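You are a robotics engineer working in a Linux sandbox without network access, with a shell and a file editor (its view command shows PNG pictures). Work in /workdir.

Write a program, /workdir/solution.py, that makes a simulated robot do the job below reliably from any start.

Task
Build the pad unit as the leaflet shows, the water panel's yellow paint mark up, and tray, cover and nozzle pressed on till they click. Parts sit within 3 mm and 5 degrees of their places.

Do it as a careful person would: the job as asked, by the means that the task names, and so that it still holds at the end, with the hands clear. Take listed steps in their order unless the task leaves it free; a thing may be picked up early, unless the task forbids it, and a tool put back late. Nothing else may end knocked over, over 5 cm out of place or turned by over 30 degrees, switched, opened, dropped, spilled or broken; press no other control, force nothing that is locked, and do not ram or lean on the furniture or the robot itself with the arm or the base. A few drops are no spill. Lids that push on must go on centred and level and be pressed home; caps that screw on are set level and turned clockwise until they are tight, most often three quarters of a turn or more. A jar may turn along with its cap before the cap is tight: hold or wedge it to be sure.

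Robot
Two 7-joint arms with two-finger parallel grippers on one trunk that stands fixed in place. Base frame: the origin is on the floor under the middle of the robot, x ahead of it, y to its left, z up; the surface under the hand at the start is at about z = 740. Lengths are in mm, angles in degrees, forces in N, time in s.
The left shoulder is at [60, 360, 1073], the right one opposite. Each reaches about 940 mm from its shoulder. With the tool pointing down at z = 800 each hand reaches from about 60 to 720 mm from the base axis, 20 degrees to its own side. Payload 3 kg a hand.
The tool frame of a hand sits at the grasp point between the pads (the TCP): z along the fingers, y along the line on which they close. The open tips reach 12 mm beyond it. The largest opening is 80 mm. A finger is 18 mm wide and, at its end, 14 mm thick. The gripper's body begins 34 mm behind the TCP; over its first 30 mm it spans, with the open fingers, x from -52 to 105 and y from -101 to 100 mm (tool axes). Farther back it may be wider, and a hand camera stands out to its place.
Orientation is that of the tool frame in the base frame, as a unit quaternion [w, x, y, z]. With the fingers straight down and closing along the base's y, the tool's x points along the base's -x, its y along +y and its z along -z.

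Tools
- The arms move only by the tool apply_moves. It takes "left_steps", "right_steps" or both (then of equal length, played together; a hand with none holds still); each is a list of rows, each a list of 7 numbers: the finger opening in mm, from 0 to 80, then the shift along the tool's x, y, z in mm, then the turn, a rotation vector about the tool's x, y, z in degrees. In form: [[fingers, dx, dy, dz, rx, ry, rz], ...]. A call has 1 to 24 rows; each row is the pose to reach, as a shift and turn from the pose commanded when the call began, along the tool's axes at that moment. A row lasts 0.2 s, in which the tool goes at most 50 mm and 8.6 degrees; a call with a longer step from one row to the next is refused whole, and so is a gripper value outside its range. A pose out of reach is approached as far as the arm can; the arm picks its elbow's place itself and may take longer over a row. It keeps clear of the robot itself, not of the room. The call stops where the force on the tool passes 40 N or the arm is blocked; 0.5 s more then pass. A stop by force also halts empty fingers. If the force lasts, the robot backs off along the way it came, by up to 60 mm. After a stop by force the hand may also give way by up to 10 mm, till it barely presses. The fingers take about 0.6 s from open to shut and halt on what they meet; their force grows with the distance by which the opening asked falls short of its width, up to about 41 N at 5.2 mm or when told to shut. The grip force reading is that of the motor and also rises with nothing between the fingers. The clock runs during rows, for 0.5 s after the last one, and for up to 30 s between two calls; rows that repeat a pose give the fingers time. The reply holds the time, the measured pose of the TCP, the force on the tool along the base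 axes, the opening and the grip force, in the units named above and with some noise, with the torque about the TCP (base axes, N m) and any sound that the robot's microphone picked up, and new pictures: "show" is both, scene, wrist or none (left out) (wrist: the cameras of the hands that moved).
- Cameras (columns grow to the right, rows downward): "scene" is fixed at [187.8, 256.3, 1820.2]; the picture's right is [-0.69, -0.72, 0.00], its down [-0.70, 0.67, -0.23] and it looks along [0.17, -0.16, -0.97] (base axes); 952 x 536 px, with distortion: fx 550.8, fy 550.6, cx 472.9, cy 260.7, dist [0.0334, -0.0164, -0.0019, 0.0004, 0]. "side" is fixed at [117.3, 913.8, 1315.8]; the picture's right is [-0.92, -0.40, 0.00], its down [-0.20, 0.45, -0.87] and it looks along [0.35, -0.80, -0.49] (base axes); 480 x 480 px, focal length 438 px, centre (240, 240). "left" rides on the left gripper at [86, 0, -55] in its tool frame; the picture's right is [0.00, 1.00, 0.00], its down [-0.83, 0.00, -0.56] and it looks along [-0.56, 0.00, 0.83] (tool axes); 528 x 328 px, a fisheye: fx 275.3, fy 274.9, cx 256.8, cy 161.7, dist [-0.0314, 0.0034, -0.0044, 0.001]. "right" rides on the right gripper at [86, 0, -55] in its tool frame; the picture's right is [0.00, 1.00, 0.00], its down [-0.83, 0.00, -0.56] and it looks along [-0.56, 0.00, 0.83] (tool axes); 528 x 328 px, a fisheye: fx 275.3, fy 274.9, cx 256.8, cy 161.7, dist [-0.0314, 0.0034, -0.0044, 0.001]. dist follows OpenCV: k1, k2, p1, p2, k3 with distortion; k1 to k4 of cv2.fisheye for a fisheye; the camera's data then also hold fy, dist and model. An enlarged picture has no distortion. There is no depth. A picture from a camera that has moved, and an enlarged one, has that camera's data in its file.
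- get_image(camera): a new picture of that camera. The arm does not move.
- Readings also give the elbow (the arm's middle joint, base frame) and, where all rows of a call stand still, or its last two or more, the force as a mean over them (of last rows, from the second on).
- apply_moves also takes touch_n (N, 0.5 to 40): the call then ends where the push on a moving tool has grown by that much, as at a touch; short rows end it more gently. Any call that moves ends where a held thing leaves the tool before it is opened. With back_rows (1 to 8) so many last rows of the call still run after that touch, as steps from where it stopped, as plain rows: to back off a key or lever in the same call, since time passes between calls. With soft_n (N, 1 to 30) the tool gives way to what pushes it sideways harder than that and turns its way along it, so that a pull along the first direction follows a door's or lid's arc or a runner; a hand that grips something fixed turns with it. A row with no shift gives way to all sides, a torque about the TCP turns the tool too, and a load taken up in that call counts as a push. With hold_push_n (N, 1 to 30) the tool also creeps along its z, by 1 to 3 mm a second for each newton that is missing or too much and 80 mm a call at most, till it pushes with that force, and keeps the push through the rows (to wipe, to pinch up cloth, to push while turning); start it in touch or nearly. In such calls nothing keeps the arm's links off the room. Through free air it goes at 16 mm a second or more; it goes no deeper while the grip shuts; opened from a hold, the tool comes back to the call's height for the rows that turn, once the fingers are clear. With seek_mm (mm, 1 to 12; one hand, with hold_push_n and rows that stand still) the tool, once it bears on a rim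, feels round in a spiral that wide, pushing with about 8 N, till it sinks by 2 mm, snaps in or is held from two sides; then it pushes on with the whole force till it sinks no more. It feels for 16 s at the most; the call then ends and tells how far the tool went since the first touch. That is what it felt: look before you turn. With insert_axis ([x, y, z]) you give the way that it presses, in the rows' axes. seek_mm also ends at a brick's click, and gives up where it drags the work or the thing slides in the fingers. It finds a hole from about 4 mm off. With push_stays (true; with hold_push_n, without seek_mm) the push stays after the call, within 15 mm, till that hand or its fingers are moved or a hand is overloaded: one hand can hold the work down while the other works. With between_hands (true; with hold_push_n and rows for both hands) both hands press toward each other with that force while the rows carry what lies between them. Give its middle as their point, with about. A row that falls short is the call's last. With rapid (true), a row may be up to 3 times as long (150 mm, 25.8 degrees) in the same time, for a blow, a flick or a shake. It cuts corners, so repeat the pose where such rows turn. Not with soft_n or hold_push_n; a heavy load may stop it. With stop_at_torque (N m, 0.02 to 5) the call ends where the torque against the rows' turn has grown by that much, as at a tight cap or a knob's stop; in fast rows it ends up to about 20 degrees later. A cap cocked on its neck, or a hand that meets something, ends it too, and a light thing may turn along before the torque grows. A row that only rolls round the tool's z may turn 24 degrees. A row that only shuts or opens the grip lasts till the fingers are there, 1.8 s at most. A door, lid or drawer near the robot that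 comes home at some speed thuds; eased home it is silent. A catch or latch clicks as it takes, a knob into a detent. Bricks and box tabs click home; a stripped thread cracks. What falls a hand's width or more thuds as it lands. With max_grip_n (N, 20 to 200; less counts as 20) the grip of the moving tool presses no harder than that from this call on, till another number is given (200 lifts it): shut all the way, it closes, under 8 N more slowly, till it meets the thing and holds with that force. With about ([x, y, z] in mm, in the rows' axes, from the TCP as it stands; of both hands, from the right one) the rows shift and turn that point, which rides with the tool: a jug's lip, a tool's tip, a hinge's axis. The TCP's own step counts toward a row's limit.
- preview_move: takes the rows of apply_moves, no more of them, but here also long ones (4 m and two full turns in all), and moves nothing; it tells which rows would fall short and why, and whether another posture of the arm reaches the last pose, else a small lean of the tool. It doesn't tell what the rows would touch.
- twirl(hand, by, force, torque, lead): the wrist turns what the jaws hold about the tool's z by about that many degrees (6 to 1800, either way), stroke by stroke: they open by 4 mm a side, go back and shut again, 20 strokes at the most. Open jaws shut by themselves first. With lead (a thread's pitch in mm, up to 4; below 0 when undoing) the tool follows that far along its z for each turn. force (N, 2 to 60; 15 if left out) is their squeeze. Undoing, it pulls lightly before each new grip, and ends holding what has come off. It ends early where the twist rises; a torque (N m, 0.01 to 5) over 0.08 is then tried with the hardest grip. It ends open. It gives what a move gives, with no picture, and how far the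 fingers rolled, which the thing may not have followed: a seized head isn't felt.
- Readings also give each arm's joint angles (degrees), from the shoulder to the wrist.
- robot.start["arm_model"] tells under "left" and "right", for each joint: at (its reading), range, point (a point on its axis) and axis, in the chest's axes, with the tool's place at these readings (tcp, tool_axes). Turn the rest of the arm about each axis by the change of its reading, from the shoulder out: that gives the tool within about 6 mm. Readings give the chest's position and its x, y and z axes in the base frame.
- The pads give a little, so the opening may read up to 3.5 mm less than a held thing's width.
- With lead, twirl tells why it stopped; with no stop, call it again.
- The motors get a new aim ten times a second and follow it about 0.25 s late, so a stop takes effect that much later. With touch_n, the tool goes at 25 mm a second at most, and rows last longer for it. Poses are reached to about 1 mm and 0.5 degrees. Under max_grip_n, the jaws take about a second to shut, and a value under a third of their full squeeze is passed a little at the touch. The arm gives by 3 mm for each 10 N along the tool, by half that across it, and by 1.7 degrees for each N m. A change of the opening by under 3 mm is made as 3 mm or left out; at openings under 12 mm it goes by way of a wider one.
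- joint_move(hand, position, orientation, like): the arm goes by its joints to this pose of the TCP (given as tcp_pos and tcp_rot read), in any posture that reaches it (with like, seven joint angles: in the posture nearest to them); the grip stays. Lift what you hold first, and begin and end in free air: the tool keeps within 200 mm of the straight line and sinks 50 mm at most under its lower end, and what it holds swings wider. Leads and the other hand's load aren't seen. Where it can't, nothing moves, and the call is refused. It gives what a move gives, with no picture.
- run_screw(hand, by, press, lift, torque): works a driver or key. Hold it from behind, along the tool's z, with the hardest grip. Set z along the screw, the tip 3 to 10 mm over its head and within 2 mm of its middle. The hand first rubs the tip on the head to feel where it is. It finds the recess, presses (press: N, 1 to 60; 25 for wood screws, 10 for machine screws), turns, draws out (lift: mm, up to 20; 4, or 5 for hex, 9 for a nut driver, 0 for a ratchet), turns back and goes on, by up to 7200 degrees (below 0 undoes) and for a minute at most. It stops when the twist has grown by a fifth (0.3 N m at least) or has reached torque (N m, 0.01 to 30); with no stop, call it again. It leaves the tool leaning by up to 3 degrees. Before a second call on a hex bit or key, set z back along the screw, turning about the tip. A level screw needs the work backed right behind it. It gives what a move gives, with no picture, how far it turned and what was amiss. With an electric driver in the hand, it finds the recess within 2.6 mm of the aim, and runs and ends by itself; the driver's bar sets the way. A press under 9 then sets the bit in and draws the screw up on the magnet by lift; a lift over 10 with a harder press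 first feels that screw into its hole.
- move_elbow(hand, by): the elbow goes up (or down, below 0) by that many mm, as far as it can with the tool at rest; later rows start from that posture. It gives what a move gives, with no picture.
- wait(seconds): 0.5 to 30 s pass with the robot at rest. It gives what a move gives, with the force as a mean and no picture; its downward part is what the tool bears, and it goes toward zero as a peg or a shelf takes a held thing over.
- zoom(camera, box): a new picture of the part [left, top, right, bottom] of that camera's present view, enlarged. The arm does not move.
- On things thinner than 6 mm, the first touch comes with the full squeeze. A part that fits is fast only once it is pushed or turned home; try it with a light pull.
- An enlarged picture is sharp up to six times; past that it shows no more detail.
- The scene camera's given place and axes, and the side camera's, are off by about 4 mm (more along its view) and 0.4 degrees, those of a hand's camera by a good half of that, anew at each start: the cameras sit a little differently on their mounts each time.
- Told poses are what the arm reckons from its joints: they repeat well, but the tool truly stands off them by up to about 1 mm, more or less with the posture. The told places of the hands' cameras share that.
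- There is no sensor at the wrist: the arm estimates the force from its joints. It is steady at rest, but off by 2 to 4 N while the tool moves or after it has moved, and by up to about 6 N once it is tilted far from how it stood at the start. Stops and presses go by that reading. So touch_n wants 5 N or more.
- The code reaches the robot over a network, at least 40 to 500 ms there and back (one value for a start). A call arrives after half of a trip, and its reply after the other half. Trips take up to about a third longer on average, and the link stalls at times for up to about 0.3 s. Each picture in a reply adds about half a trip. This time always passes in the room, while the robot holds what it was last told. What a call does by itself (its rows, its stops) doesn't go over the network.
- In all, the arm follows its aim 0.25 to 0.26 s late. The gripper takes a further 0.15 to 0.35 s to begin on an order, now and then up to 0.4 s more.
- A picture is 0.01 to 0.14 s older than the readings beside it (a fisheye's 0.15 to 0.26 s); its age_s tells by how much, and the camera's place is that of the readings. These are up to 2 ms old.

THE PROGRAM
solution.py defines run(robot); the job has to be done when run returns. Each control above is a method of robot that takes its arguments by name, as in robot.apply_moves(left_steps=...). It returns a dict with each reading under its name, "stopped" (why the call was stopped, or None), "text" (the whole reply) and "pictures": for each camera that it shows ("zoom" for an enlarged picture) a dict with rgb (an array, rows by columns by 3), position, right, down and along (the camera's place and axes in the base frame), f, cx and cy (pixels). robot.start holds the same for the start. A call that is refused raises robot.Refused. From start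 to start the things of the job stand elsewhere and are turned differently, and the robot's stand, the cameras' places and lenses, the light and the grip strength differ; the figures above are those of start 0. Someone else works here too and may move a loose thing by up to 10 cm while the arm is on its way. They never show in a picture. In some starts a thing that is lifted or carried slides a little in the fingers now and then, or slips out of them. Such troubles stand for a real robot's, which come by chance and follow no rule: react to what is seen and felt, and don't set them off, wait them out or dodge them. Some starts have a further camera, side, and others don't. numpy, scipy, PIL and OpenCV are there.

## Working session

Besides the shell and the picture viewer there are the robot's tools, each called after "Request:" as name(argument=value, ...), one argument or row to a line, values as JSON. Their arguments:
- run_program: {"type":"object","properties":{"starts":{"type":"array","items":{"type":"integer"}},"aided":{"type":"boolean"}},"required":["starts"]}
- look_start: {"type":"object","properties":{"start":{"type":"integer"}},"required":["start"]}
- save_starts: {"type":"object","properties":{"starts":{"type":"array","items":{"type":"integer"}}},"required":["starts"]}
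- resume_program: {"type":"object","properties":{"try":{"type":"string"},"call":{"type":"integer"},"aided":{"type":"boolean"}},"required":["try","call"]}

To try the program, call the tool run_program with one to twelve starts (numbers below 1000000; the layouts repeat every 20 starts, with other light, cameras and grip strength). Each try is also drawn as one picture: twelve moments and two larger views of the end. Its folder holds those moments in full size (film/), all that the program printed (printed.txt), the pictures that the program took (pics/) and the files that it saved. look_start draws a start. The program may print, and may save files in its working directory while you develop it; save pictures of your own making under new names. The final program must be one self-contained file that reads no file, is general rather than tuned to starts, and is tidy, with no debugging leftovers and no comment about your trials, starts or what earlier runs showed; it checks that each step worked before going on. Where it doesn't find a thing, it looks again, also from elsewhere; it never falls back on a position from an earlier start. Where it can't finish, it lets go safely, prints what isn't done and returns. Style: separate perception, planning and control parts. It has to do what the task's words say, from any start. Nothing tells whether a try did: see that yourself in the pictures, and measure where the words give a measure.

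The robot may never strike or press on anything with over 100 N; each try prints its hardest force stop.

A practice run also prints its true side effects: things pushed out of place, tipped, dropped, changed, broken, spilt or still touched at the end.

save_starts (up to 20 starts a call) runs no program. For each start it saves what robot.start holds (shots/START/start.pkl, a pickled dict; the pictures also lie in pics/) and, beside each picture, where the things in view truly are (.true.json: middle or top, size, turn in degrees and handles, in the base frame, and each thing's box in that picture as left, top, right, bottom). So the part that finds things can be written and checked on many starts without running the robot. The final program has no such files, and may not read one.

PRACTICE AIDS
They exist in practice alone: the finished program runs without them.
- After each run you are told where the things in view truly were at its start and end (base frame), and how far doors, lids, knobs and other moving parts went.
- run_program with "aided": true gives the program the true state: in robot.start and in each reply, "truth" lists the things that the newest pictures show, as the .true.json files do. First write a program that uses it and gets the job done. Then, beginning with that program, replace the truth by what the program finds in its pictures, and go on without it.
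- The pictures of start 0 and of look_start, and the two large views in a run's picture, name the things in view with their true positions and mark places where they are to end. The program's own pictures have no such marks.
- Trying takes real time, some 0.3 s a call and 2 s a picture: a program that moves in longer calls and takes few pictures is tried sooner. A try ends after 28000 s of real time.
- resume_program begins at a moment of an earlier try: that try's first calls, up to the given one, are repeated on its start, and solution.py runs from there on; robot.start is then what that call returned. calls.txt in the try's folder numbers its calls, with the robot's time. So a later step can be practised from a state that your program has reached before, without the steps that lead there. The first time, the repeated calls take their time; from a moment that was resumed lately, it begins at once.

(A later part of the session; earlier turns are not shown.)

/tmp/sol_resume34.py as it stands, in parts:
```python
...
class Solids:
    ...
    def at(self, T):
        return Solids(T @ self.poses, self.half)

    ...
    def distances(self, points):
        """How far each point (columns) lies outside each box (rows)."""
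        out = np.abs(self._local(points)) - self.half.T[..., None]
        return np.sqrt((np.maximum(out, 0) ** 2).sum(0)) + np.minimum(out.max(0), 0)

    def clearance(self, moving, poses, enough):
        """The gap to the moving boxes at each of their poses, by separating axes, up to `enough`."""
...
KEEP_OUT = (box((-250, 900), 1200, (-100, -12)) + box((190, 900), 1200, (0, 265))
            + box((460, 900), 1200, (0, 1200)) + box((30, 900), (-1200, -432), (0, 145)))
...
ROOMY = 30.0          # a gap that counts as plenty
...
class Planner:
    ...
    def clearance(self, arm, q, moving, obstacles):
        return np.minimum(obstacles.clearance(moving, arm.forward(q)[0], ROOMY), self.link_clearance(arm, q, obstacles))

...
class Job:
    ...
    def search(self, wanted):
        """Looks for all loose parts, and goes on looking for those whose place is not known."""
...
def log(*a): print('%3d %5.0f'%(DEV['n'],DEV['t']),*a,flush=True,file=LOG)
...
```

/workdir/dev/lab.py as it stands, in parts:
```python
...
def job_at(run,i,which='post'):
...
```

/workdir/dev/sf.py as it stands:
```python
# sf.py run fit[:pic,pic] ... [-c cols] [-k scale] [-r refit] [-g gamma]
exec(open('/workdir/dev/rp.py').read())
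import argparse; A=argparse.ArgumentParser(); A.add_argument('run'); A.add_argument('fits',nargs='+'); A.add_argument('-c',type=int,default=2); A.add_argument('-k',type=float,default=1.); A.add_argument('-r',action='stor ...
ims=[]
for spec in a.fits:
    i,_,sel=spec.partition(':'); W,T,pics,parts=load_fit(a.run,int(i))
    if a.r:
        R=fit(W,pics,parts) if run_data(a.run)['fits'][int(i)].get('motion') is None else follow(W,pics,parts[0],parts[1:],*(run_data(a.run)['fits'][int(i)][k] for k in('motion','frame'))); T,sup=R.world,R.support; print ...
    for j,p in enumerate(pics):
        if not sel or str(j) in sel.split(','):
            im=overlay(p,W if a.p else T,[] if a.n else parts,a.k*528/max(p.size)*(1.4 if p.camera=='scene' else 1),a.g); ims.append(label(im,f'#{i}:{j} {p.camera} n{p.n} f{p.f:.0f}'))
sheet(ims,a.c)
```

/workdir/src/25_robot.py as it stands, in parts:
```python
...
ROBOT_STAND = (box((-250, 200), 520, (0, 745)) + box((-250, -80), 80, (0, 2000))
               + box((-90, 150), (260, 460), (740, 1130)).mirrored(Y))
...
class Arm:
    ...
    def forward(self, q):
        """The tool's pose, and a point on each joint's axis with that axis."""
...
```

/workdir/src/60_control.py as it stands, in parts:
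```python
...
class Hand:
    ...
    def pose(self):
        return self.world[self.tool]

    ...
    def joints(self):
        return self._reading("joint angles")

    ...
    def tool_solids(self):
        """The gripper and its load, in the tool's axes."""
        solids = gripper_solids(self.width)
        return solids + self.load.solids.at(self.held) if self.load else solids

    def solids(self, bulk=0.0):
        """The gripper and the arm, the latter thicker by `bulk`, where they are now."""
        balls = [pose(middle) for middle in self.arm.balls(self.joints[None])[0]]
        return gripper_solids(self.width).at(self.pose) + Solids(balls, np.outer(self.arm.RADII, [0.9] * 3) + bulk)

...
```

```bash
cd /workdir && export OMP_NUM_THREADS=1; cat src/60_control.py; grep -n views runs/028_start51/log.txt | cut -c1-300; cat > /tmp/a.py <<'EOF'
exec(open('dev/lab.py').read())
job=job_at('028_start51',45)
L,R=job.hands; P=job.planner
q=R.joints[None]; print(q, L.joints, R.pose[:3,3], L.pose[:3,3])
for name,ob in dict(stand=ROBOT_STAND,world=job.world.solids(),keep=KEEP_OUT.at(job.world.board),other=L.solids()).items():
    balls=R.arm.balls(q)[0]
    print(name, ob.clearance(R.tool_solids(),R.arm.forward(q)[0],ROOMY), (ob.distances(balls).min(0)-R.arm.RADII)[3:])
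print(R.arm.balls(q)[0]); print(L.arm.balls(L.joints[None])[0])
EOF
python /tmp/a.py
```

```text
# ==================================================================================================
# Control
# ==================================================================================================

MAX_ROWS = 24
JOINT_LEG = 50.0
SIDES = {"left": 1, "right": -1}
ARM_ERROR = spread(0.7, 0.06)


class Link:
    """Makes the calls to the robot, keeps its latest readings and tells the world of them."""

    def __init__(self, robot, world):
        self.robot, self.world = robot, world
        self.readings, self.postures = {}, {}
        self.at_rest = True
        self.clicked = False
        self._take_in(robot.start)

    def call(self, name, **arguments):
        try:
            reply = getattr(self.robot, name)(**arguments)
        except self.robot.Refused as refusal:
            raise Refusal(f"{name} was refused: {refusal}") from refusal
        self.at_rest = name in ("wait", "zoom")
        self.clicked |= any(line.startswith("heard") and ("snap" in line or "click" in line)
                            for line in reply["text"].splitlines())
        self._take_in(reply)
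        dev_call(self, name, arguments, reply)  #D
        return reply

    def _take_in(self, reply):
        self.readings.update(reply)
        for side in SIDES:
            w, x, y, z = self.readings[f"{side}_tcp_rot"]
            told = pose(self.readings[f"{side}_tcp_pos"], Rotation.from_quat([x, y, z, w]).as_matrix())
            self.world.local[f"{side} as told"] = told
            posture = np.array(self.readings[f"{side}_joint angles"])
            if side in self.postures:
                self.world.fade(f"{side} tool", np.exp(-np.abs(posture - self.postures[side]).max() / 70), pose(), ARM_ERROR)
            else:
                self.world.place(f"{side} tool", pose(), ARM_ERROR, f"{side} as told")
            self.postures[side] = posture


class Hand:
    """Moves one arm and its gripper, and keeps track of what it holds."""

    def __init__(self, link, world, name):
        self.link, self.world, self.name = link, world, name
        self.side, self.tool = SIDES[name], f"{name} tool"
        self.arm = Arm(link.readings, name)
        self.command, self.opening = self.told, min(self.width, 80.0)
        self.load = self.grasp = self.grip_width = None

    def _reading(self, name):
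        return np.array(self.link.readings[f"{self.name}_{name}"], float)

    @property
    def told(self):
        return self.world[f"{self.name} as told"]

    @property
    def pose(self):
        return self.world[self.tool]

    @property
    def aim(self):
        """Where the tool has been sent; friction in the joints keeps it a little off that."""
        return self.command @ self.world.local[self.tool]

    @property
    def held(self):
        """The load's pose in the tool's axes."""
        return self.world.local[self.load]

    @property
    def joints(self):
        return self._reading("joint angles")

    @property
    def width(self):
        return float(self._reading("width"))

    def tool_solids(self):
        """The gripper and its load, in the tool's axes."""
        solids = gripper_solids(self.width)
        return solids + self.load.solids.at(self.held) if self.load else solids

    def solids(self, bulk=0.0):
        """The gripper and the arm, the latter thicker by `bulk`, where they are now."""
        balls = [pose(middle) for middle in self.arm.balls(self.joints[None])[0]]
        return gripper_solids(self.width).at(self.pose) + Solids(balls, np.outer(self.arm.RADII, [0.9] * 3) + bulk)

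    def _move(self, name, commands, **arguments):
        """Makes a call that goes through these commanded poses. Tells whether a touch ended it."""
        stopped = self.link.call(name, **arguments)["stopped"] or ""
        if stopped:
            passed = [between(a, b, share) for a, b in zip([self.command, *commands], commands)
                      for share in np.linspace(0, 1, 9)]
            commands = [min(passed, key=lambda T: apart(T, self.told)[0])]
        self.command = commands[-1] if np.less(apart(commands[-1], self.told), (3, 1.5)).all() else self.told
        if self.command is not commands[-1]: log('aim reset', self.name, name, np.round(twist(inv(commands[-1]) @ self.told), 1))  #D
        if self.load and ("left the tool" in stopped or self.width < self.grip_width - 5):
            lost = self.load
            self.release()
            raise Slip(lost)
        if stopped and "as much as was asked" not in stopped:
            raise Trouble(f"the {self.name} hand was stopped: {stopped}")
        return bool(stopped)

    def _rows(self, openings, commands, **options):
        rows = [[float(opening), *map(float, twist(inv(self.command) @ T))] for opening, T in zip(openings, commands)]
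        return self._move("apply_moves", commands, **{f"{self.name}_steps": rows}, **options)

    def play(self, poses, **options):
        """Goes through these poses, one to a row. Tells whether a touch ended the move."""
        commands = np.array(poses) @ inv(self.world.local[self.tool])
        for first in range(0, len(commands), MAX_ROWS):
            chunk = list(commands[first:first + MAX_ROWS])
            if self._rows([self.opening] * len(chunk), chunk, **options):
                return True
            distance, angle = apart(self.told, chunk[-1])
            if distance > 15 or angle > 6:
                raise Trouble(f"the {self.name} hand fell {distance:.0f} mm and {angle:.0f} degrees short")
        return False

    def follow(self, route):
        """Goes by the joints from posture to posture, in legs short enough to stay on the way.

        Stops, and tells so, if the arm takes another posture than the one asked."""
        t0 = DEV['t']  #D
        for a, b in zip(route, route[1:]):
            for q in np.linspace(a, b, int(np.abs(a - b).max() / JOINT_LEG) + 2)[1:]:
                tool = self.arm.forward(q[None])[0][0]
                x, y, z, w = Rotation.from_matrix(tool[:3, :3]).as_quat().tolist()
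                self._move("joint_move", [tool], hand=self.name, position=tool[:3, 3].tolist(),
                           orientation=[w, x, y, z], like=q.tolist())
                if np.abs(np.diff(self.arm.balls(np.array([q, self.joints])), axis=0)).max() > 30:
                    log('diverted', np.round(q), np.round(self.joints))  #D
                    return False
        log('follow', self.name, len(route), '%.1fs' % (DEV['t'] - t0), np.abs(route[0] - route[-1]).max().round(), 'want', np.round(route[-1]).astype(int), 'off', np.abs(self.joints - route[-1]).max().round(1))  #D
        return True

    def line(self, target, pace=0.3):
        """Goes straight to a pose, gathering and losing speed gently; pace 1 is the fastest."""
        distance, angle = apart(self.aim, target)
        count = int(np.ceil(max(distance / 45, angle / 7.5) / pace)) + 3
        speed = np.minimum(np.minimum(np.arange(1, count + 1), np.arange(count, 0, -1)), 4)
        self.play([between(self.aim, target, share) for share in np.cumsum(speed) / speed.sum()])

    def feel(self, targets, force, step=4.0):
        """Goes straight from target to target until it is pushed back. Tells whether it was."""
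        poses = []
        for a, b in zip([self.aim, *targets], targets):
            distance, angle = apart(a, b)
            count = max(int(np.ceil(max(distance, 4 * angle) / step)), 1)
            poses += [between(a, b, n / count) for n in range(1, count + 1)]
        return self.play(poses, touch_n=force)

    def set_fingers(self, opening):
        if opening == 0 or abs(opening - self.width) > 1.5:
            self.opening = opening
            self._rows([opening] * 3, [self.command] * 3)

    def grip(self, part, grasp):
        """Closes on a part, gently at first, and checks by the width that it is between the pads."""
        openings = [*np.arange(self.width - 4, max(grasp.width + 2, 12), -4.0), 0, 0, 0]
        self.opening = 0
        self._rows(openings, [self.command] * len(openings))
        log('grip', self.name, part.name, self.width, self._reading('grasp_force'), self._reading('wrist_force'))  #D
        if not (grasp.width - 4 if grasp.exact else 1) < self.width < grasp.width + 3:
            width = self.width
            self.set_fingers(grasp.opening)
            raise Trouble(f"the fingers closed to {width:.0f} mm on the {part.name}")
        self.load, self.grasp, self.grip_width = part, grasp, self.width
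        self.world.place(part, inv(grasp.tool), spread(0, 0), self.tool)
        self.world.loosen([part], grasp.error, self.pose)

    def release(self):
        if self.world.carrier[self.load] == self.tool:
            self.world.carry(self.load, BASE)
        self.load = None
        self.set_fingers(self.grasp.opening)


55: 70    94 views right 0 []
83:118   156 views left 28 [([-81, 141, 348], 9.2, 11.1), ([81, 141, 348], 9.4, 11.2), ([124, 104, 348], 9.7, 11.5)]
[[  49.9    8.9   10.8  166.  -118.2   89.4   -5.1]] [ 46.1 -35.5   0.3 153.7 -34.6  36.7 -74.2] [ 387.4 -140.3  911.2] [ 380.7   68.1 1126.5]
stand [30.] [157.9 155.3  98.3  39.    1.7  -2.2   0.1  51.2  84.3 100.1  81.7  77.2]
world [30.] [326.7 312.9 257.  203.2 159.6 120.  106.  142.3 169.3  77.3 104.6 138.8]
keep [30.] [511.8 483.2 445.6 403.3 350.7 278.1 197.4 202.6 209.4 122.8 122.5 126.3]
other [30.] [223.9 166.  159.3 204.8 248.6 268.7 269.3 227.5 210.7 254.6 269.7 289.5]
[[  60.1 -360.1 1073.1]
 [  71.2 -347.  1182.4]
 [  82.2 -333.9 1291.7]
 [ 131.4 -251.5 1372.8]
 [ 172.9 -175.  1326.5]
 [ 174.3 -168.4 1256.8]
 [ 174.6 -202.6 1193.3]
 [ 175.2 -226.8 1130.8]
 [ 176.3 -230.2 1060.2]
 [ 177.9 -213.6  991.4]
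 [ 179.1 -158.9  996.6]
 [ 179.7 -129.   999.4]
 [ 232.2 -136.8  910.9]
 [ 187.3 -135.8  910.6]
 [ 142.3 -134.8  910.2]]
[[  59.9  359.9 1073.1]
 [  15.3  406.2 1163.1]
 [ -29.2  452.5 1253.2]
 [ -21.2  443.4 1378.2]
 [  38.5  380.7 1425.5]
 [  81.2  336.1 1392.4]
 [  86.6  283.  1343.9]
 [  99.8  233.6 1300.5]
 [ 134.7  185.3 1262.4]
 [ 185.1  144.5 1234.3]
 [ 228.   165.  1262. ]
 [ 251.4  176.2 1277.1]
 [ 291.6   84.  1253.6]
 [ 265.7   88.8 1290.1]
 [ 239.8   93.6 1326.6]]
```

```bash
cd /workdir && export OMP_NUM_THREADS=1; grep -n "nozzle" runs/028_start57/log.txt | cut -c1-260 | head -40; cat src/10_geometry.py | sed -n 85,168p
```

```text
19: 17    10 #10 identify s nozzle 0.57 d3.4/8.0 T-B[ 0.2 -4.5  0. ] y-120.0 t90
21: 17    10 #11 identify s nozzle 0.85 d2.2/2.7 T-B[-1.1 -3.9  0. ] y-120.0 t90
23: 19    10 #12 track lr base 0.69 d4.3/0.2; strainer 0.63 d4.3/0.4 T-B[ 0.8 -0.5  0.2] y-108.0 t0; frame 0.72 d5.5/0.2 T-B[ 1.4  0.4 -0.7] y-90.0 t90; panel 0.63 d4.1/0.2 T-B[ 0.3 -1.4 -0.2] y-32.0 t90; tray 0.76 d4.7/0.2 T-B[1.2 0.4 0. ] y-122.0 t0; cover 0
31: 25    10 #18 follow 0.84:4*,0.84:-4,0.85:-8 s nozzle 0.84 d0.1/0.0 T-B[ 1.3 -1.1  0.3] y-120.0 t90
61: 75    87 #31 follow 0.84:3*,0.84:-4,0.85:-8 s nozzle 0.84 d0.3/0.0 T-B[ 0.4 -2.1  0.4] y-120.0 t90
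92:163   194 #44 follow 0.84:4*,0.84:-3,0.86:-8 s nozzle 0.84 d0.5/0.1 T-B[ 0.8 -0.9  0.4] y-120.0 t90
136:276   343 #60 follow 0.83:1*,0.83:-5,0.84:-10 s nozzle 0.83 d0.5/0.1 T-B[-0.1 -1.8  0.3] y-120.0 t90
165:331   415 #70 follow 0.84:3*,0.84:-4,0.85:-9 s nozzle 0.84 d0.1/0.0 T-B[ 0.4 -1.2  0.3] y-120.0 t90
189:379   486 #78 follow 0.83:1*,0.83:-4,0.85:-9 s nozzle 0.83 d0.2/0.1 T-B[ 0.5 -1.4  0.3] y-120.0 t90
190:379   486 plan nozzle None
191:379   486 aside nozzle ('right', '7.6', array([  3.,   4.,   8.,  80., -62., -80.]), 56, array([ -1.,  22.,   0., 126.,   0.,  32., -77.]), array([466., -74., 762.]))
193:383   496 #79 follow 0.00:0,0.00:-3,0.68:-20* r nozzle 0.68 d19.2/13.0 T-B[87.1 24.1  0.3] y-144.0 t90
195:383   496 plan nozzle None
196:383   496 aside nozzle None
197:383   496 TROUBLE there is no room to grasp the nozzle
199:387   504 #80 follow 0.00:0,0.58:-14*,0.76:-15 s nozzle 0.58 d2.5/5.1 T-B[87.  27.2  0.2] y-144.0 t90
200:387   504 plan nozzle None
201:387   504 aside nozzle None
202:387   504 TROUBLE there is no room to grasp the nozzle
203:388   504 #81 follow 0.56:-6*,0.63:-11,0.44:-16 s nozzle 0.56 d0.4/0.7 T-B[87.  27.6  0.2] y-144.0 t90
204:388   504 plan nozzle None
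205:388   504 aside nozzle None
206:388   504 TROUBLE there is no room to grasp the nozzle
207:389   504 #82 follow 0.64:-5*,0.71:-10,0.72:-16 s nozzle 0.64 d0.8/0.2 T-B[87.8 27.8  0.2] y-144.0 t90
208:389   504 plan nozzle None
209:389   504 aside nozzle None
210:389   504 TROUBLE there is no room to grasp the nozzle
211:390   504 #83 follow 0.65:-3*,0.65:-11,0.70:-16 s nozzle 0.65 d0.5/0.1 T-B[88.3 27.7  0.2] y-144.0 t90
212:390   504 plan nozzle None
213:390   504 aside nozzle None
214:390   504 TROUBLE there is no room to grasp the nozzle
215:391   504 #84 follow 0.67:-2*,0.66:-12,0.66:-17 s nozzle 0.67 d0.1/0.1 T-B[88.4 27.6  0.2] y-144.0 t90
216:391   504 plan nozzle None
217:391   504 aside nozzle None
218:391   504 TROUBLE there is no room to grasp the nozzle
219:392   504 #85 follow 0.51:-3*,0.69:-9,0.73:-15 s nozzle 0.51 d0.3/0.1 T-B[88.7 27.6  0.2] y-144.0 t90
220:392   504 plan nozzle None
221:392   504 aside nozzle None
222:392   504 TROUBLE there is no room to grasp the nozzle
223:393   504 #86 follow 0.00:0,0.65:-10*,0.70:-16 s nozzle 0.65 d1.5/2.1 T-B[87.6 27.   0.2] y-144.0 t90
class Solids:
    """A set of boxes, each given by the pose of its middle and half its three lengths."""

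    def __init__(self, poses=(), half=()):
        self.poses = np.reshape(poses, (-1, 4, 4))
        self.half = np.reshape(half, (-1, 3))

    def __add__(self, other):
        return Solids(np.r_[self.poses, other.poses], np.r_[self.half, other.half])

    def at(self, T):
        return Solids(T @ self.poses, self.half)

    def mirrored(self, *normals):
        """These boxes together with their mirror images."""
        solids = self
        for normal in normals:
            flip = pose(rotation=np.eye(3) - 2 * np.outer(normal, normal))
            solids = solids + Solids(flip @ solids.poses @ flip, solids.half)
        return solids

    def grown(self, by):
        return Solids(self.poses, self.half + by)

    @property
    def corners(self):
        signs = np.array(list(itertools.product((-1, 1), repeat=3)))
        return np.concatenate([apply(T, signs * half) for T, half in zip(self.poses, self.half)])

    @property
    def middle(self):
        """A level frame at the middle of the boxes."""
        return pose((self.corners.min(0) + self.corners.max(0)) / 2)

    def _local(self, points):
        """The points' coordinates in each box's axes, by axis, box and point."""
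        ways = self.poses[:, :3, :3].transpose(2, 0, 1)
        return ways @ points.T - (ways * self.poses[:, :3, 3]).sum(2, keepdims=True)

    def distances(self, points):
        """How far each point (columns) lies outside each box (rows)."""
        out = np.abs(self._local(points)) - self.half.T[..., None]
        return np.sqrt((np.maximum(out, 0) ** 2).sum(0)) + np.minimum(out.max(0), 0)

    def clearance(self, moving, poses, enough):
        """The gap to the moving boxes at each of their poses, by separating axes, up to `enough`."""
        if len(poses) > 200:
            return np.concatenate([self.clearance(moving, poses[i:i + 200], enough) for i in range(0, len(poses), 200)])
        placed = (np.asarray(poses)[:, None] @ moving.poses).reshape(-1, 4, 4)
        half = np.tile(moving.half, (len(poses), 1))
        a, b = np.nonzero(self.distances(placed[:, :3, 3]) - np.linalg.norm(half, axis=1) < enough)
        own, other = self.poses[a, :3, :3].swapaxes(1, 2), placed[b, :3, :3].swapaxes(1, 2)
        offset = placed[b, :3, 3] - self.poses[a, :3, 3]
        crossed = np.cross(own[:, :, None], other[:, None]).reshape(-1, 9, 3) + 1e-7 * own[:, :1]
        ways = unit(np.concatenate([own, other, crossed, offset[:, None]], 1))
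        gaps = (np.abs(ways @ offset[..., None])
                - np.abs(ways @ own.swapaxes(1, 2)) @ self.half[a, :, None]
                - np.abs(ways @ other.swapaxes(1, 2)) @ half[b, :, None]).max((1, 2))
        least = np.full(len(poses), float(enough))
        np.minimum.at(least, b // len(moving.half), gaps)
        return least

    def hide(self, eye, points, skin=0.7):
        """Which of these points lie behind or inside a box, seen from the eye."""
        start = self._local(eye[None])
        way = self._local(points) - start
        way[np.abs(way) < 1e-9] = 1e-9
        half = np.maximum(self.half - skin, 0.1).T[..., None]
        a, b = (-half - start) / way, (half - start) / way
        enter, leave = np.minimum(a, b).max(0), np.maximum(a, b).min(0)
        return ((enter < leave) & (enter > 0) & (enter < 1)).any(0)


def box(x, y, z):
    limits = np.array([span(x), span(y), span(z)])
    return Solids(pose(limits.mean(1)), (limits[:, 1] - limits[:, 0]) / 2)


def cylinder(radius, z):
    """An upright cylinder, as four boxes that make up an octagon."""
    bar = box(0.96 * radius, 0.4 * radius, z)
    return sum((bar.at(turn(Z, angle)) for angle in (45, 90, 135)), bar)
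```

View /workdir/runs/028_start57/film.png

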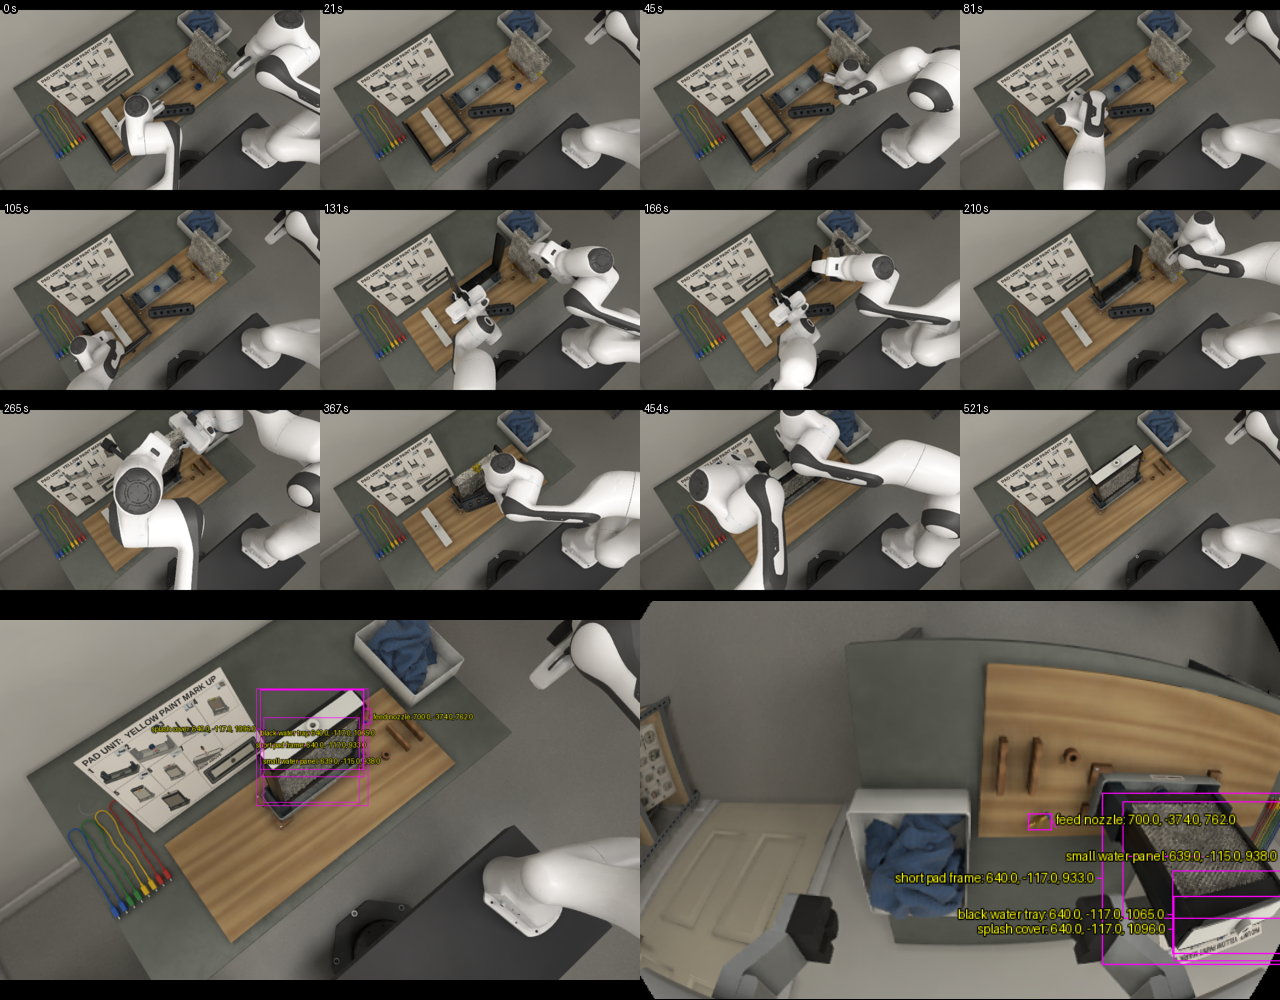

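```bash
cd /workdir && cat src/44_search.py src/46_eyes.py; export OMP_NUM_THREADS=1; python dev/sf.py 028_start57 79 80 -c 2 -k 1.0
```

```text
# ==================================================================================================
# Perception: searching the bench by colour and rough shape
# ==================================================================================================

CELL = 3.0
GROUND = np.stack(np.meshgrid(np.arange(150, 900, CELL), np.arange(-680, 720, CELL), 0, indexing="ij"), 3)[:, :, 0]
SOFTNESS = np.array([0.3, 0.18, 0.06, 0.3])     # of the limits of a colour
LEAST_MATCH = 0.35


class Overview:
    """A picture of the bench, with its colours taken relative to the board's wood."""

    def __init__(self, world, picture):
        self.picture, self.view = picture, world[picture.camera]
        pixels = picture.project(self.view, GROUND + BOARD_TOP * Z)
        own, shown = picture.tints(0.75), picture.shows(pixels)
        ground = look_up(own, pixels)
        if BASE in world:
            self.off_board = world.off_board(GROUND)
            wooden = shown & (self.off_board < 1)
        else:
            self.off_board = np.zeros(shown.shape)
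            wooden = shown & (ground[..., WARM] > np.percentile(ground[..., WARM], 15) + 0.3)
        if wooden.sum() < 300:
            raise Trouble("the board is not in view")
        scale = picture.f / (self.view[2, 3] - BOARD_TOP)
        self.traits = np.dstack([own - np.median(ground[wooden], 0), picture.roughness(max(scale, 1.5))])

    def evidence(self, limits, height, known):
        """Over the ground: 1 where this colour shows at this height, -1 where another does, and 0 where
        the robot or one of the known solids is in the way."""
        inside = np.minimum(self.traits - limits[:, 0], limits[:, 1] - self.traits) / SOFTNESS
        fits = np.clip(inside + 0.5, 0, 1).prod(2).astype(np.float32)
        points, eye = GROUND + (BOARD_TOP + height) * Z, self.view[:3, 3]
        pixels = self.picture.project(self.view, points)
        sparse = points[1::3, 1::3]
        beyond = eye + (sparse - eye) * (eye[2] - BOARD_TOP) / (eye[2] - BOARD_TOP - height)
        hidden = (self.picture.screens + known).hide(eye, beyond.reshape(-1, 3)).reshape(sparse.shape[:2])
        seen = cv2.resize(1 - hidden.astype(np.float32), GROUND.shape[1::-1]) * self.picture.shows(pixels)
        return (2 * look_up(fits, pixels)[..., 0] - 1) * seen


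def stencil(body):
    """Weights that reward a colour on the body's footprint and punish it round about."""
    height = np.ptp(body.corners[:, 2])
    gap = 2 + 0.15 * min(height, 60)
    count = int((np.linalg.norm(body.corners[:, :2], axis=1).max() + gap + 15) / CELL)
    steps = np.arange(-count, count + 1) * CELL
    points = np.stack(np.meshgrid(steps, steps, -1, indexing="ij"), 3).reshape(-1, 3)
    footprint = body.hide(1e6 * Z, points, 0).reshape(len(steps), -1)
    away = ndimage.distance_transform_edt(~footprint) * CELL
    ring = (away > gap) & (away < gap + 13)
    return (footprint / footprint.sum() - 0.6 * ring / ring.sum()).astype(np.float32)


def guesses(overview, part, rest, known, count):
    """The likeliest poses of a part that lies this way up, by its colour; those on the board come first."""
    body, found, best = part.outline.body.at(rest), [], []
    top, weights = body.corners[:, 2].max(), stencil(body)
    evidence = np.mean([overview.evidence(part.outline.colour, top * share, known)
                        for share in ((0.25, 0.85) if top > 100 else (0.6,))], 0).astype(np.float32)
    period = 360 / len(part.turns) if abs(rest[2, 2]) > 0.9 else 360
    middle = (len(weights) // 2,) * 2
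    for yaw in np.linspace(0, period, int(np.ceil(period / max(130 / middle[0], 1.5))), endpoint=False):
        turned = cv2.warpAffine(weights, cv2.getRotationMatrix2D(middle, yaw, 1), weights.shape)
        match = cv2.filter2D(evidence, -1, turned, borderType=cv2.BORDER_CONSTANT) - overview.off_board / 150
        peaks = np.argwhere((match == cv2.dilate(match, np.ones((15, 15)))) & (match > LEAST_MATCH))
        found += [(match[i, j], shift(*GROUND[i, j] + BOARD_TOP * Z) @ turn(Z, yaw) @ rest) for i, j in peaks]
    for _, T in sorted(found, key=lambda one: -one[0]):
        if not any(alike(part, either, other, 25, 35) for other in best for either in either_way(part, T)):
            best.append(T)
            DEV.setdefault('match', []).append(round(float(_), 2))  #D
        if len(best) == count:
            break
    return best


def either_way(part, T):
    """The pose, and for a part whose ends differ by little, the same end for end."""
    return [T, T @ part.outline.reversal] if part.outline.token else [T]


def distinction(world, picture, part, T):
    """How clearly the picture shows the token of a part at this pose; NaN if that place is not in view."""
    if not part.outline.token:
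        return 0.0
    lines, tint = part.outline.token
    view, points = world[picture.camera], apply(T, lines)
    pixels = picture.project(view, points)
    if not picture.shows(pixels).all() or picture.screens.hide(view[:3, 3], points.reshape(-1, 3)).any():
        return np.nan
    return look_up(picture.tints(1.5), pixels)[..., tint].std(1).max()


# ==================================================================================================
# Perception: looking
# ==================================================================================================

SCENE_ERROR = spread((4, 4, 12), 0.4)
SCENE_DRIFT = spread((1.5, 1.5, 4), 0.08)          # stands for its lens's errors, from one region to the next
MOUNT_ERROR = spread((1.4, 1.4, 2.5), 0.22)
REST_ERROR = spread(0.3, 0.15)
ARM_BULK = 15.0                                    # by which an arm may hide more than its model does
BY_SIZE = (FRAME, PANEL, COVER, TRAY, STRAINER, NOZZLE)


class Eyes:
    """Takes pictures and brings the world into line with them."""

    def __init__(self, link, world, hands):
        self.link, self.world, self.hands = link, world, hands
        self.lenses = link.readings["pictures"]
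        self.sureness = {}       # that a part's ends have been told apart rightly
        scene = self.lenses["scene"]
        world.place("scene", pose(scene["position"]) @ axes(scene["along"], np.array(scene["down"])), SCENE_ERROR)
        for hand in hands:
            world.place(hand.name, CAMERA_MOUNT, MOUNT_ERROR, hand.tool)

    def screens(self, camera):
        """What of the robot may be in a camera's way."""
        bodies = (gripper_solids(hand.width).at(hand.pose) if hand.name == camera else hand.solids(ARM_BULK)
                  for hand in self.hands)
        return sum(bodies, Solids()).grown(2)

    def size(self, camera):
        return np.array(self.lenses[camera]["rgb"].shape[1::-1], float)

    def pixels(self, camera, points):
        """Roughly where points lie in a camera's own picture, and the pixels to a millimetre there."""
        lens, local = self.lenses[camera], apply(inv(self.world[camera]), points)
        angle = np.arctan2(np.linalg.norm(local[:, :2], axis=1), local[:, 2])[:, None]
        radius = np.tan(angle.clip(0, 1.3)) if camera == "scene" else angle
        return (unit(local[:, :2]) * radius * lens["f"] + [lens["cx"], lens["cy"]],
                lens["f"] / np.linalg.norm(local, axis=1, keepdims=True))

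    def frame(self, camera, points, margin):
        """The corners of the part of a camera's picture that holds these points."""
        pixels, scale = self.pixels(camera, points)
        low = (pixels - margin * scale - 5).min(0).clip(0, self.size(camera) - 40)
        return np.array([low, (pixels + margin * scale + 5).max(0).clip(low + 40, self.size(camera))])

    def in_sight(self, camera, part):
        """The points of a part's outline that a camera should show."""
        points = visible_pieces(self.world, part, self.world[camera][:3, 3], self.screens(camera))[0][:, 0]
        pixels = self.pixels(camera, points)[0]
        return points[((pixels > 0) & (pixels < self.size(camera))).all(1)]

    def picture(self, camera, frame):
        if not self.link.at_rest:
            self.link.call("wait", seconds=0.5)
        reply = self.link.call("zoom", camera=camera, box=np.ravel(frame).tolist())
        return Picture(reply["pictures"]["zoom"], camera, self.screens(camera))

    def track(self, pictures, parts):
        result = explain(self.world, pictures, parts)
        dev_fit(self, 'track', self.world, pictures, parts, result)  #D
        self.world.take_over(result.world)

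    def follow(self, pictures, part, others, motion, frame):
        """Brings a part up to date that may have moved. Tells how well it shows; 0 if it does not."""
        result = follow(self.world, pictures, part, others, motion, frame)
        dev_fit(self, 'follow', self.world, pictures, [part, *others], result, motion, frame)  #D
        if result:
            self.world.take_over(result.world)
        return result.support[part] if result else 0.0

    def calibrate(self, hand):
        """Finds how a hand's camera sits on its mount, from the finger pads in its picture."""
        pads = Part("pads", Solids(), pads_outline(hand.width))
        picture = self.picture(hand.name, self.frame(hand.name, pads.outline.body.at(hand.pose).corners, 6))
        picture.screens = Solids()
        self.world.place(pads, pose(), spread(0.1, 0), hand.tool)
        self.track([picture], [pads])
        self.world.forget(pads)

    def identify(self, camera, part, candidates):
        """Looks closely at guessed poses of a part, and keeps the one that its edges bear out."""
        trials = []
        for guess in candidates:
            corners = part.solids.at(guess).corners
            mm, degrees = 6 + np.ptp(corners[:, 2]) / 30, 1 + 400 / np.linalg.norm(np.ptp(corners[:, :2], axis=0))
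            picture = self.picture(camera, self.frame(camera, corners, 2 * mm))
            for T in either_way(part, guess):
                trial = self.world.copy()
                trial.suppose(part, T, flat(mm, degrees) + REST_ERROR)
                result = fit(trial, [picture], [part])
                dev_fit(self, 'identify', trial, [picture], [part], result)  #D
                place = result.world[part]
                support = result.support[part] - min(result.world.off_board(place[:3, 3]) / 200, 0.15)
                trials.append((np.nan_to_num(distinction(result.world, picture, part, place)), support, result.world, picture))
                log('   distinction %.3f' % trials[-1][0]) if part.outline.token else None  #D
            if max(support for _, support, *_ in trials) >= GOOD_SUPPORT:
                break
        needed = max([FAIR_SUPPORT] + [support - 0.15 for _, support, *_ in trials])
        trials = [trial for trial in trials if trial[1] >= needed]
        if trials:
            _, _, trial, picture = max(trials, key=lambda one: one[:2])
            self.world.take_over(trial)
            self.sureness[part] = 0.0
            self.tell_ends(picture, part)
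        return bool(trials)

    def tell_ends(self, picture, part):
        """Turns a lying part end for end if, by all pictures so far, its token is at the other end."""
        if part.outline.reversible and part.lies_as_usual(self.world[part]):
            own, other = either_way(part, self.world[part])
            lead = distinction(self.world, picture, part, own) - distinction(self.world, picture, part, other)
            self.sureness[part] = self.sureness.get(part, 0.0) + np.nan_to_num(lead)
            log('   ends', part.name, '%.3f %.3f' % (lead, self.sureness[part]))  #D
            if self.sureness[part] < 0:
                self.sureness[part] *= -1
                self.world.suppose(part, other, flat(1, 1) + REST_ERROR)

    def locate(self, camera, part):
        """Finds a lying part where it was, or nearly so. Tells whether it is there."""
        solids = part.solids.at(self.world[part])
        picture = self.picture(camera, self.frame(camera, solids.corners, 10))
        if not self.follow([picture], part, [], flat(3, 2), solids.middle):
            return False
        self.tell_ends(picture, part)
        return True

    def overview(self, camera):
        frame = [(0, 0), self.size(camera)]
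        if BASE in self.world:
            frame = self.frame(camera, box(*BOARD_SIZE, (0, 100)).at(self.world.board).corners, 60)
        return Overview(self.world, self.picture(camera, frame))

    def find_base(self, camera):
        """Finds the board by its colour, and the base on it. Tells whether they are there."""
        boards = guesses(self.overview(camera), BOARD, pose(), Solids(), 2)
        return self.identify(camera, BASE, [nearest_turn(BOARD, board, pose()) @ BASE_ON_BOARD for board in boards])

    def survey(self, camera, parts):
        """Looks for these loose parts, where they were or anywhere else. Returns those not found."""
        missing = [part for part in BY_SIZE if part in parts and not (part in self.world and self.locate(camera, part))]
        overview = self.overview(camera) if missing else None
        for part in missing.copy():
            others = (other.outline.body.at(self.world[other]) for other in self.world.parts if other not in missing)
            known = sum(others, Solids()).grown(3)
            if self.identify(camera, part, (T for rest in part.rests for T in guesses(overview, part, rest, known, 3))):
                missing.remove(part)
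        return missing

    def register(self):
        """Finds with the hands' cameras where the board that the scene camera shows stands to the arms."""
        self.world.loosen(["scene", BASE], spread((12, 12, 0), (0, 0, 0.5)), self.world[BASE])
        whole = box(*BOARD_SIZE, (0, 260)).at(self.world.board)
        self.track(self.close_ups([hand.name for hand in self.hands], self.world.parts, [whole], 40), self.world.parts)

    def close_ups(self, cameras, parts, regions, margin):
        """Pictures of what each camera can see of the parts in the first region, and in the others
        where that shows them much larger."""
        pictures = []
        for camera in cameras:
            points, frames = np.concatenate([self.in_sight(camera, part) for part in parts]), []
            for region in regions:
                inside = points[region.distances(points).min(0) < 0]
                if len(inside) > 5:
                    frame = self.frame(camera, inside, margin)
                    if not frames or np.ptp(frames[0], axis=0).max() > 1.7 * max(np.ptp(frame, axis=0).max(), 88):
                        frames.append(frame)
            pictures += [self.picture(camera, frame) for frame in frames]
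        return pictures

    def inspect(self, cameras, part, motion, frame, in_unit=True):
        """Finds a part again that may have moved so about this frame, together with what is to bear it.

        Tells how well the part shows; 0 if it does not."""
        T, bearers = self.world[part], bearers_of(part) if in_unit else []
        regions = [part.solids.grown(55 if in_unit else 5).at(T)]
        if in_unit and part.foot[1]:
            mouth = shift(z=part.depth) @ self.world.seat(part)
            regions += [box(50, 30, 35).at(mouth @ shift(0, end * part.foot[1], part.foot[2])) for end in (-1, 1)]
        pictures = self.close_ups(cameras, [part, *bearers], regions, 8)
        for bearer in bearers:
            self.world.unsettle(bearer)
        if "scene" in cameras:
            self.world.loosen(["scene"], SCENE_DRIFT, self.world["scene"])
        return self.follow(pictures, part, bearers, motion, frame)

    def judge_of_views(self, holder, helper, sink):
        """A function that tells how much doubt a view from the helper would leave about the held part's
        feet, once the holder has gone down by `sink` mm."""
        part, trial, down = holder.load, self.world.copy(), shift(z=-sink)
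        parts, screens = [part, *bearers_of(part)], holder.solids(ARM_BULK).grown(2).at(down)
        trial.local[trial.carrier[holder.tool]] = down @ holder.told
        trial.loosen([part], holder.grasp.slip, trial[holder.tool])
        trial.loosen([SUPPORT[part]], flat(1, 0.3), trial[SUPPORT[part]])
        trial = foresee(trial, trial[holder.name], gripper_solids(holder.width).grown(2).at(trial[holder.tool]), parts)
        fingers = gripper_solids(helper.width).grown(2).at(inv(CAMERA_MOUNT))
        feet = apply(trial[part], part.feet)

        def judge(view):
            doubt = foresee(trial, view, screens + fingers.at(view), parts).doubt(part, SUPPORT[part], feet)
            return np.linalg.norm(doubt * [1, 1, 0.5])
        return judge
```

View /workdir/v/m.png

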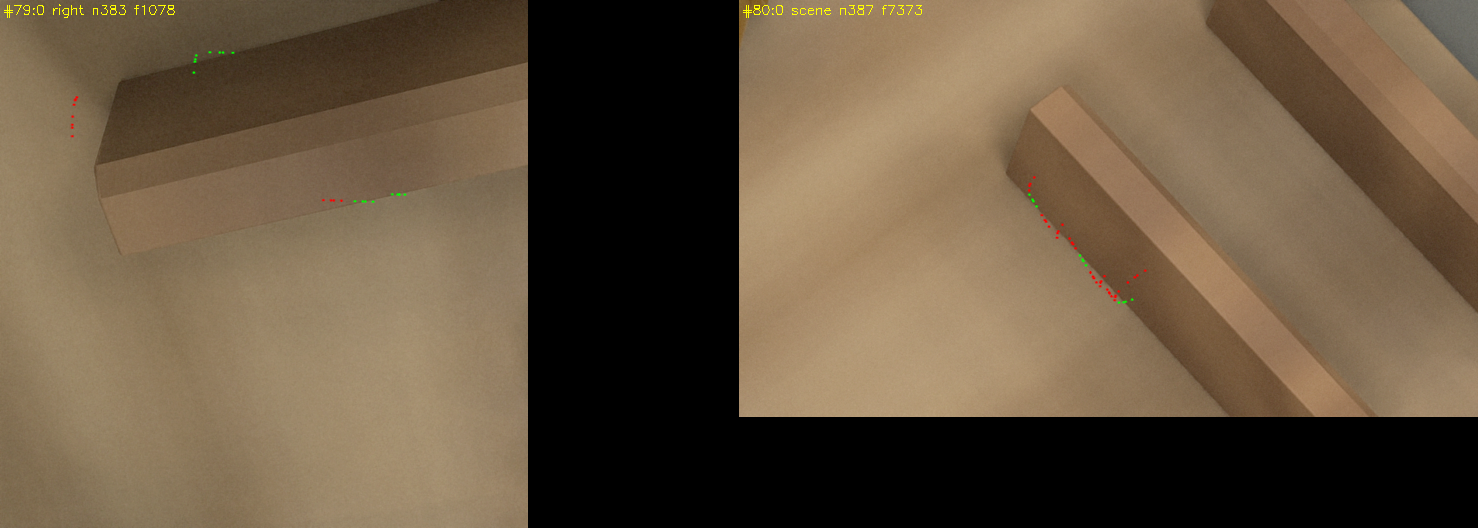

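```bash
cd /workdir && cat > /tmp/st.py <<'EOF'
import re,glob,numpy as np
rows=[]
for f in sorted(glob.glob('runs/02[3458]_*/log.txt')):
    for l in open(f):
        m=re.search(r'#(\d+) follow (\S+)( NONE)? (\w+) (\w+) ([\d.]+) d([\d.]+)/([\d.]+) T-B\[([^\]]+)\] y\S+ t\S+$',l.strip())
        if not m or m[3] or len(m[4])>1: continue
        hyp=m[2].split(','); k=[i for i,h in enumerate(hyp) if '*' in h][0]; s,e=hyp[k].strip('*').split(':')
        rows.append((f.split('/')[1],int(m[1]),m[4],m[5],k,float(s),float(e),float(m[7]),float(m[8]),np.linalg.norm(np.array(m[9].split(),float)),m[2]))
print(len(rows))
print('third or bad or negative:')
for r in rows:
    if r[4]==2 or r[9]>6 or r[6]<-7: print(r[:9],round(r[9],1),r[10])
EOF
python /tmp/st.py | cut -c1-170
```

```text
1315
third or bad or negative:
('024_start30', 73, 'l', 'cover', 1, 0.75, -9.0, 5.1, 0.2) 2.7 0.49:-11,0.75:-9*,0.76:-15
('024_start33', 80, 'r', 'nozzle', 0, 0.44, -10.0, 0.1, 0.1) 0.6 0.44:-10*,0.00:-3,0.49:-21
('024_start36', 80, 'r', 'nozzle', 2, 0.46, -25.0, 17.5, 6.5) 18.1 0.00:0,0.00:-3,0.46:-25*
('024_start36', 81, 'r', 'nozzle', 2, 0.65, -19.0, 17.7, 6.5) 1.2 0.00:0,0.00:-3,0.65:-19*
('024_start36', 100, 'r', 'nozzle', 0, 0.62, -8.0, 0.1, 0.2) 0.4 0.62:-8*,0.63:-14,0.64:-18
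('024_start36', 112, 'r', 'nozzle', 0, 0.59, -10.0, 0.1, 0.3) 0.3 0.59:-10*,0.61:-15,0.62:-20
('024_start36', 118, 'r', 'nozzle', 0, 0.62, -9.0, 0.1, 0.3) 0.3 0.62:-9*,0.63:-14,0.67:-17
('024_start36', 119, 'r', 'nozzle', 2, 0.48, -23.0, 18.0, 6.0) 18.8 0.00:0,0.00:-3,0.48:-23*
('024_start36', 129, 'r', 'nozzle', 0, 0.62, -8.0, 0.1, 0.3) 0.3 0.62:-8*,0.61:-14,0.64:-18
('024_start37', 79, 'r', 'nozzle', 0, 0.65, -13.0, 2.3, 0.2) 1.2 0.65:-13*,0.64:-14,0.65:-17
('024_start37', 80, 'r', 'nozzle', 0, 0.55, -13.0, 0.5, 0.2) 1.0 0.55:-13*,0.50:-19,0.52:-22
('024_start39', 73, 's', 'tray', 1, 0.53, -11.0, 4.0, 0.1) 2.1 0.00:0,0.53:-11*,0.52:-18
('024_start39', 84, 's', 'nozzle', 1, 0.83, -8.0, 5.4, 0.0) 3.1 0.53:-12,0.83:-8*,0.83:-11
('025_start43', 75, 'l', 'cover', 0, 0.64, -9.0, 0.6, 0.1) 1.9 0.64:-9*,0.63:-15,0.62:-23
('025_start46', 84, 'l', 'nozzle', 0, 0.52, -10.0, 0.6, 1.2) 1.9 0.52:-10*,0.52:-12,0.78:-17
('025_start46', 86, 'l', 'nozzle', 0, 0.83, -8.0, 1.1, 6.7) 0.3 0.83:-8*,0.83:-10,0.85:-11
('028_start55', 13, 's', 'frame', 0, 0.65, 26.0, 0.1, 0.0) 10.1 0.65:26*,0.73:25,0.75:23
('028_start55', 27, 's', 'frame', 2, 0.76, 22.0, 5.4, 0.0) 3.0 0.67:21,0.67:16,0.76:22*
('028_start56', 103, 'r', 'nozzle', 0, 0.43, -22.0, 0.6, 0.3) 16.5 0.43:-22*,0.55:-26,0.64:-29
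('028_start56', 104, 'r', 'nozzle', 0, 0.43, -18.0, 0.5, 0.2) 16.8 0.43:-18*,0.58:-19,0.72:-19
('028_start56', 105, 'r', 'nozzle', 0, 0.63, -5.0, 1.2, 0.2) 14.8 0.63:-5*,0.60:-9,0.54:-14
('028_start56', 106, 'r', 'nozzle', 2, 0.64, -16.0, 7.0, 3.8) 12.7 0.00:0,0.00:-3,0.64:-16*
('028_start56', 107, 'r', 'nozzle', 0, 0.47, -23.0, 1.8, 2.0) 13.7 0.47:-23*,0.46:-26,0.52:-28
('028_start56', 108, 'r', 'nozzle', 0, 0.49, -17.0, 0.3, 0.9) 13.7 0.49:-17*,0.52:-24,0.56:-24
('028_start56', 109, 'r', 'nozzle', 0, 0.58, -10.0, 0.4, 0.1) 13.6 0.58:-10*,0.59:-17,0.66:-16
('028_start56', 117, 'r', 'nozzle', 0, 0.56, -19.0, 1.4, 0.1) 14.0 0.56:-19*,0.49:-24,0.00:-6
('028_start56', 118, 'r', 'nozzle', 0, 0.47, -14.0, 0.2, 0.0) 14.1 0.47:-14*,0.62:-15,0.60:-19
('028_start56', 126, 'r', 'nozzle', 0, 0.42, -23.0, 5.3, 0.2) 0.5 0.42:-23*,0.44:-27,0.43:-32
('028_start56', 127, 'r', 'nozzle', 0, 0.48, -19.0, 0.5, 0.1) 0.7 0.48:-19*,0.47:-24,0.53:-28
('028_start57', 79, 'r', 'nozzle', 2, 0.68, -20.0, 19.2, 13.0) 90.4 0.00:0,0.00:-3,0.68:-20*
('028_start57', 80, 's', 'nozzle', 1, 0.58, -14.0, 2.5, 5.1) 91.2 0.00:0,0.58:-14*,0.76:-15
('028_start57', 81, 's', 'nozzle', 0, 0.56, -6.0, 0.4, 0.7) 91.3 0.56:-6*,0.63:-11,0.44:-16
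('028_start57', 82, 's', 'nozzle', 0, 0.64, -5.0, 0.8, 0.2) 92.1 0.64:-5*,0.71:-10,0.72:-16
('028_start57', 83, 's', 'nozzle', 0, 0.65, -3.0, 0.5, 0.1) 92.5 0.65:-3*,0.65:-11,0.70:-16
('028_start57', 84, 's', 'nozzle', 0, 0.67, -2.0, 0.1, 0.1) 92.6 0.67:-2*,0.66:-12,0.66:-17
('028_start57', 85, 's', 'nozzle', 0, 0.51, -3.0, 0.3, 0.1) 92.9 0.51:-3*,0.69:-9,0.73:-15
('028_start57', 86, 's', 'nozzle', 1, 0.65, -10.0, 1.5, 2.1) 91.7 0.00:0,0.65:-10*,0.70:-16
```

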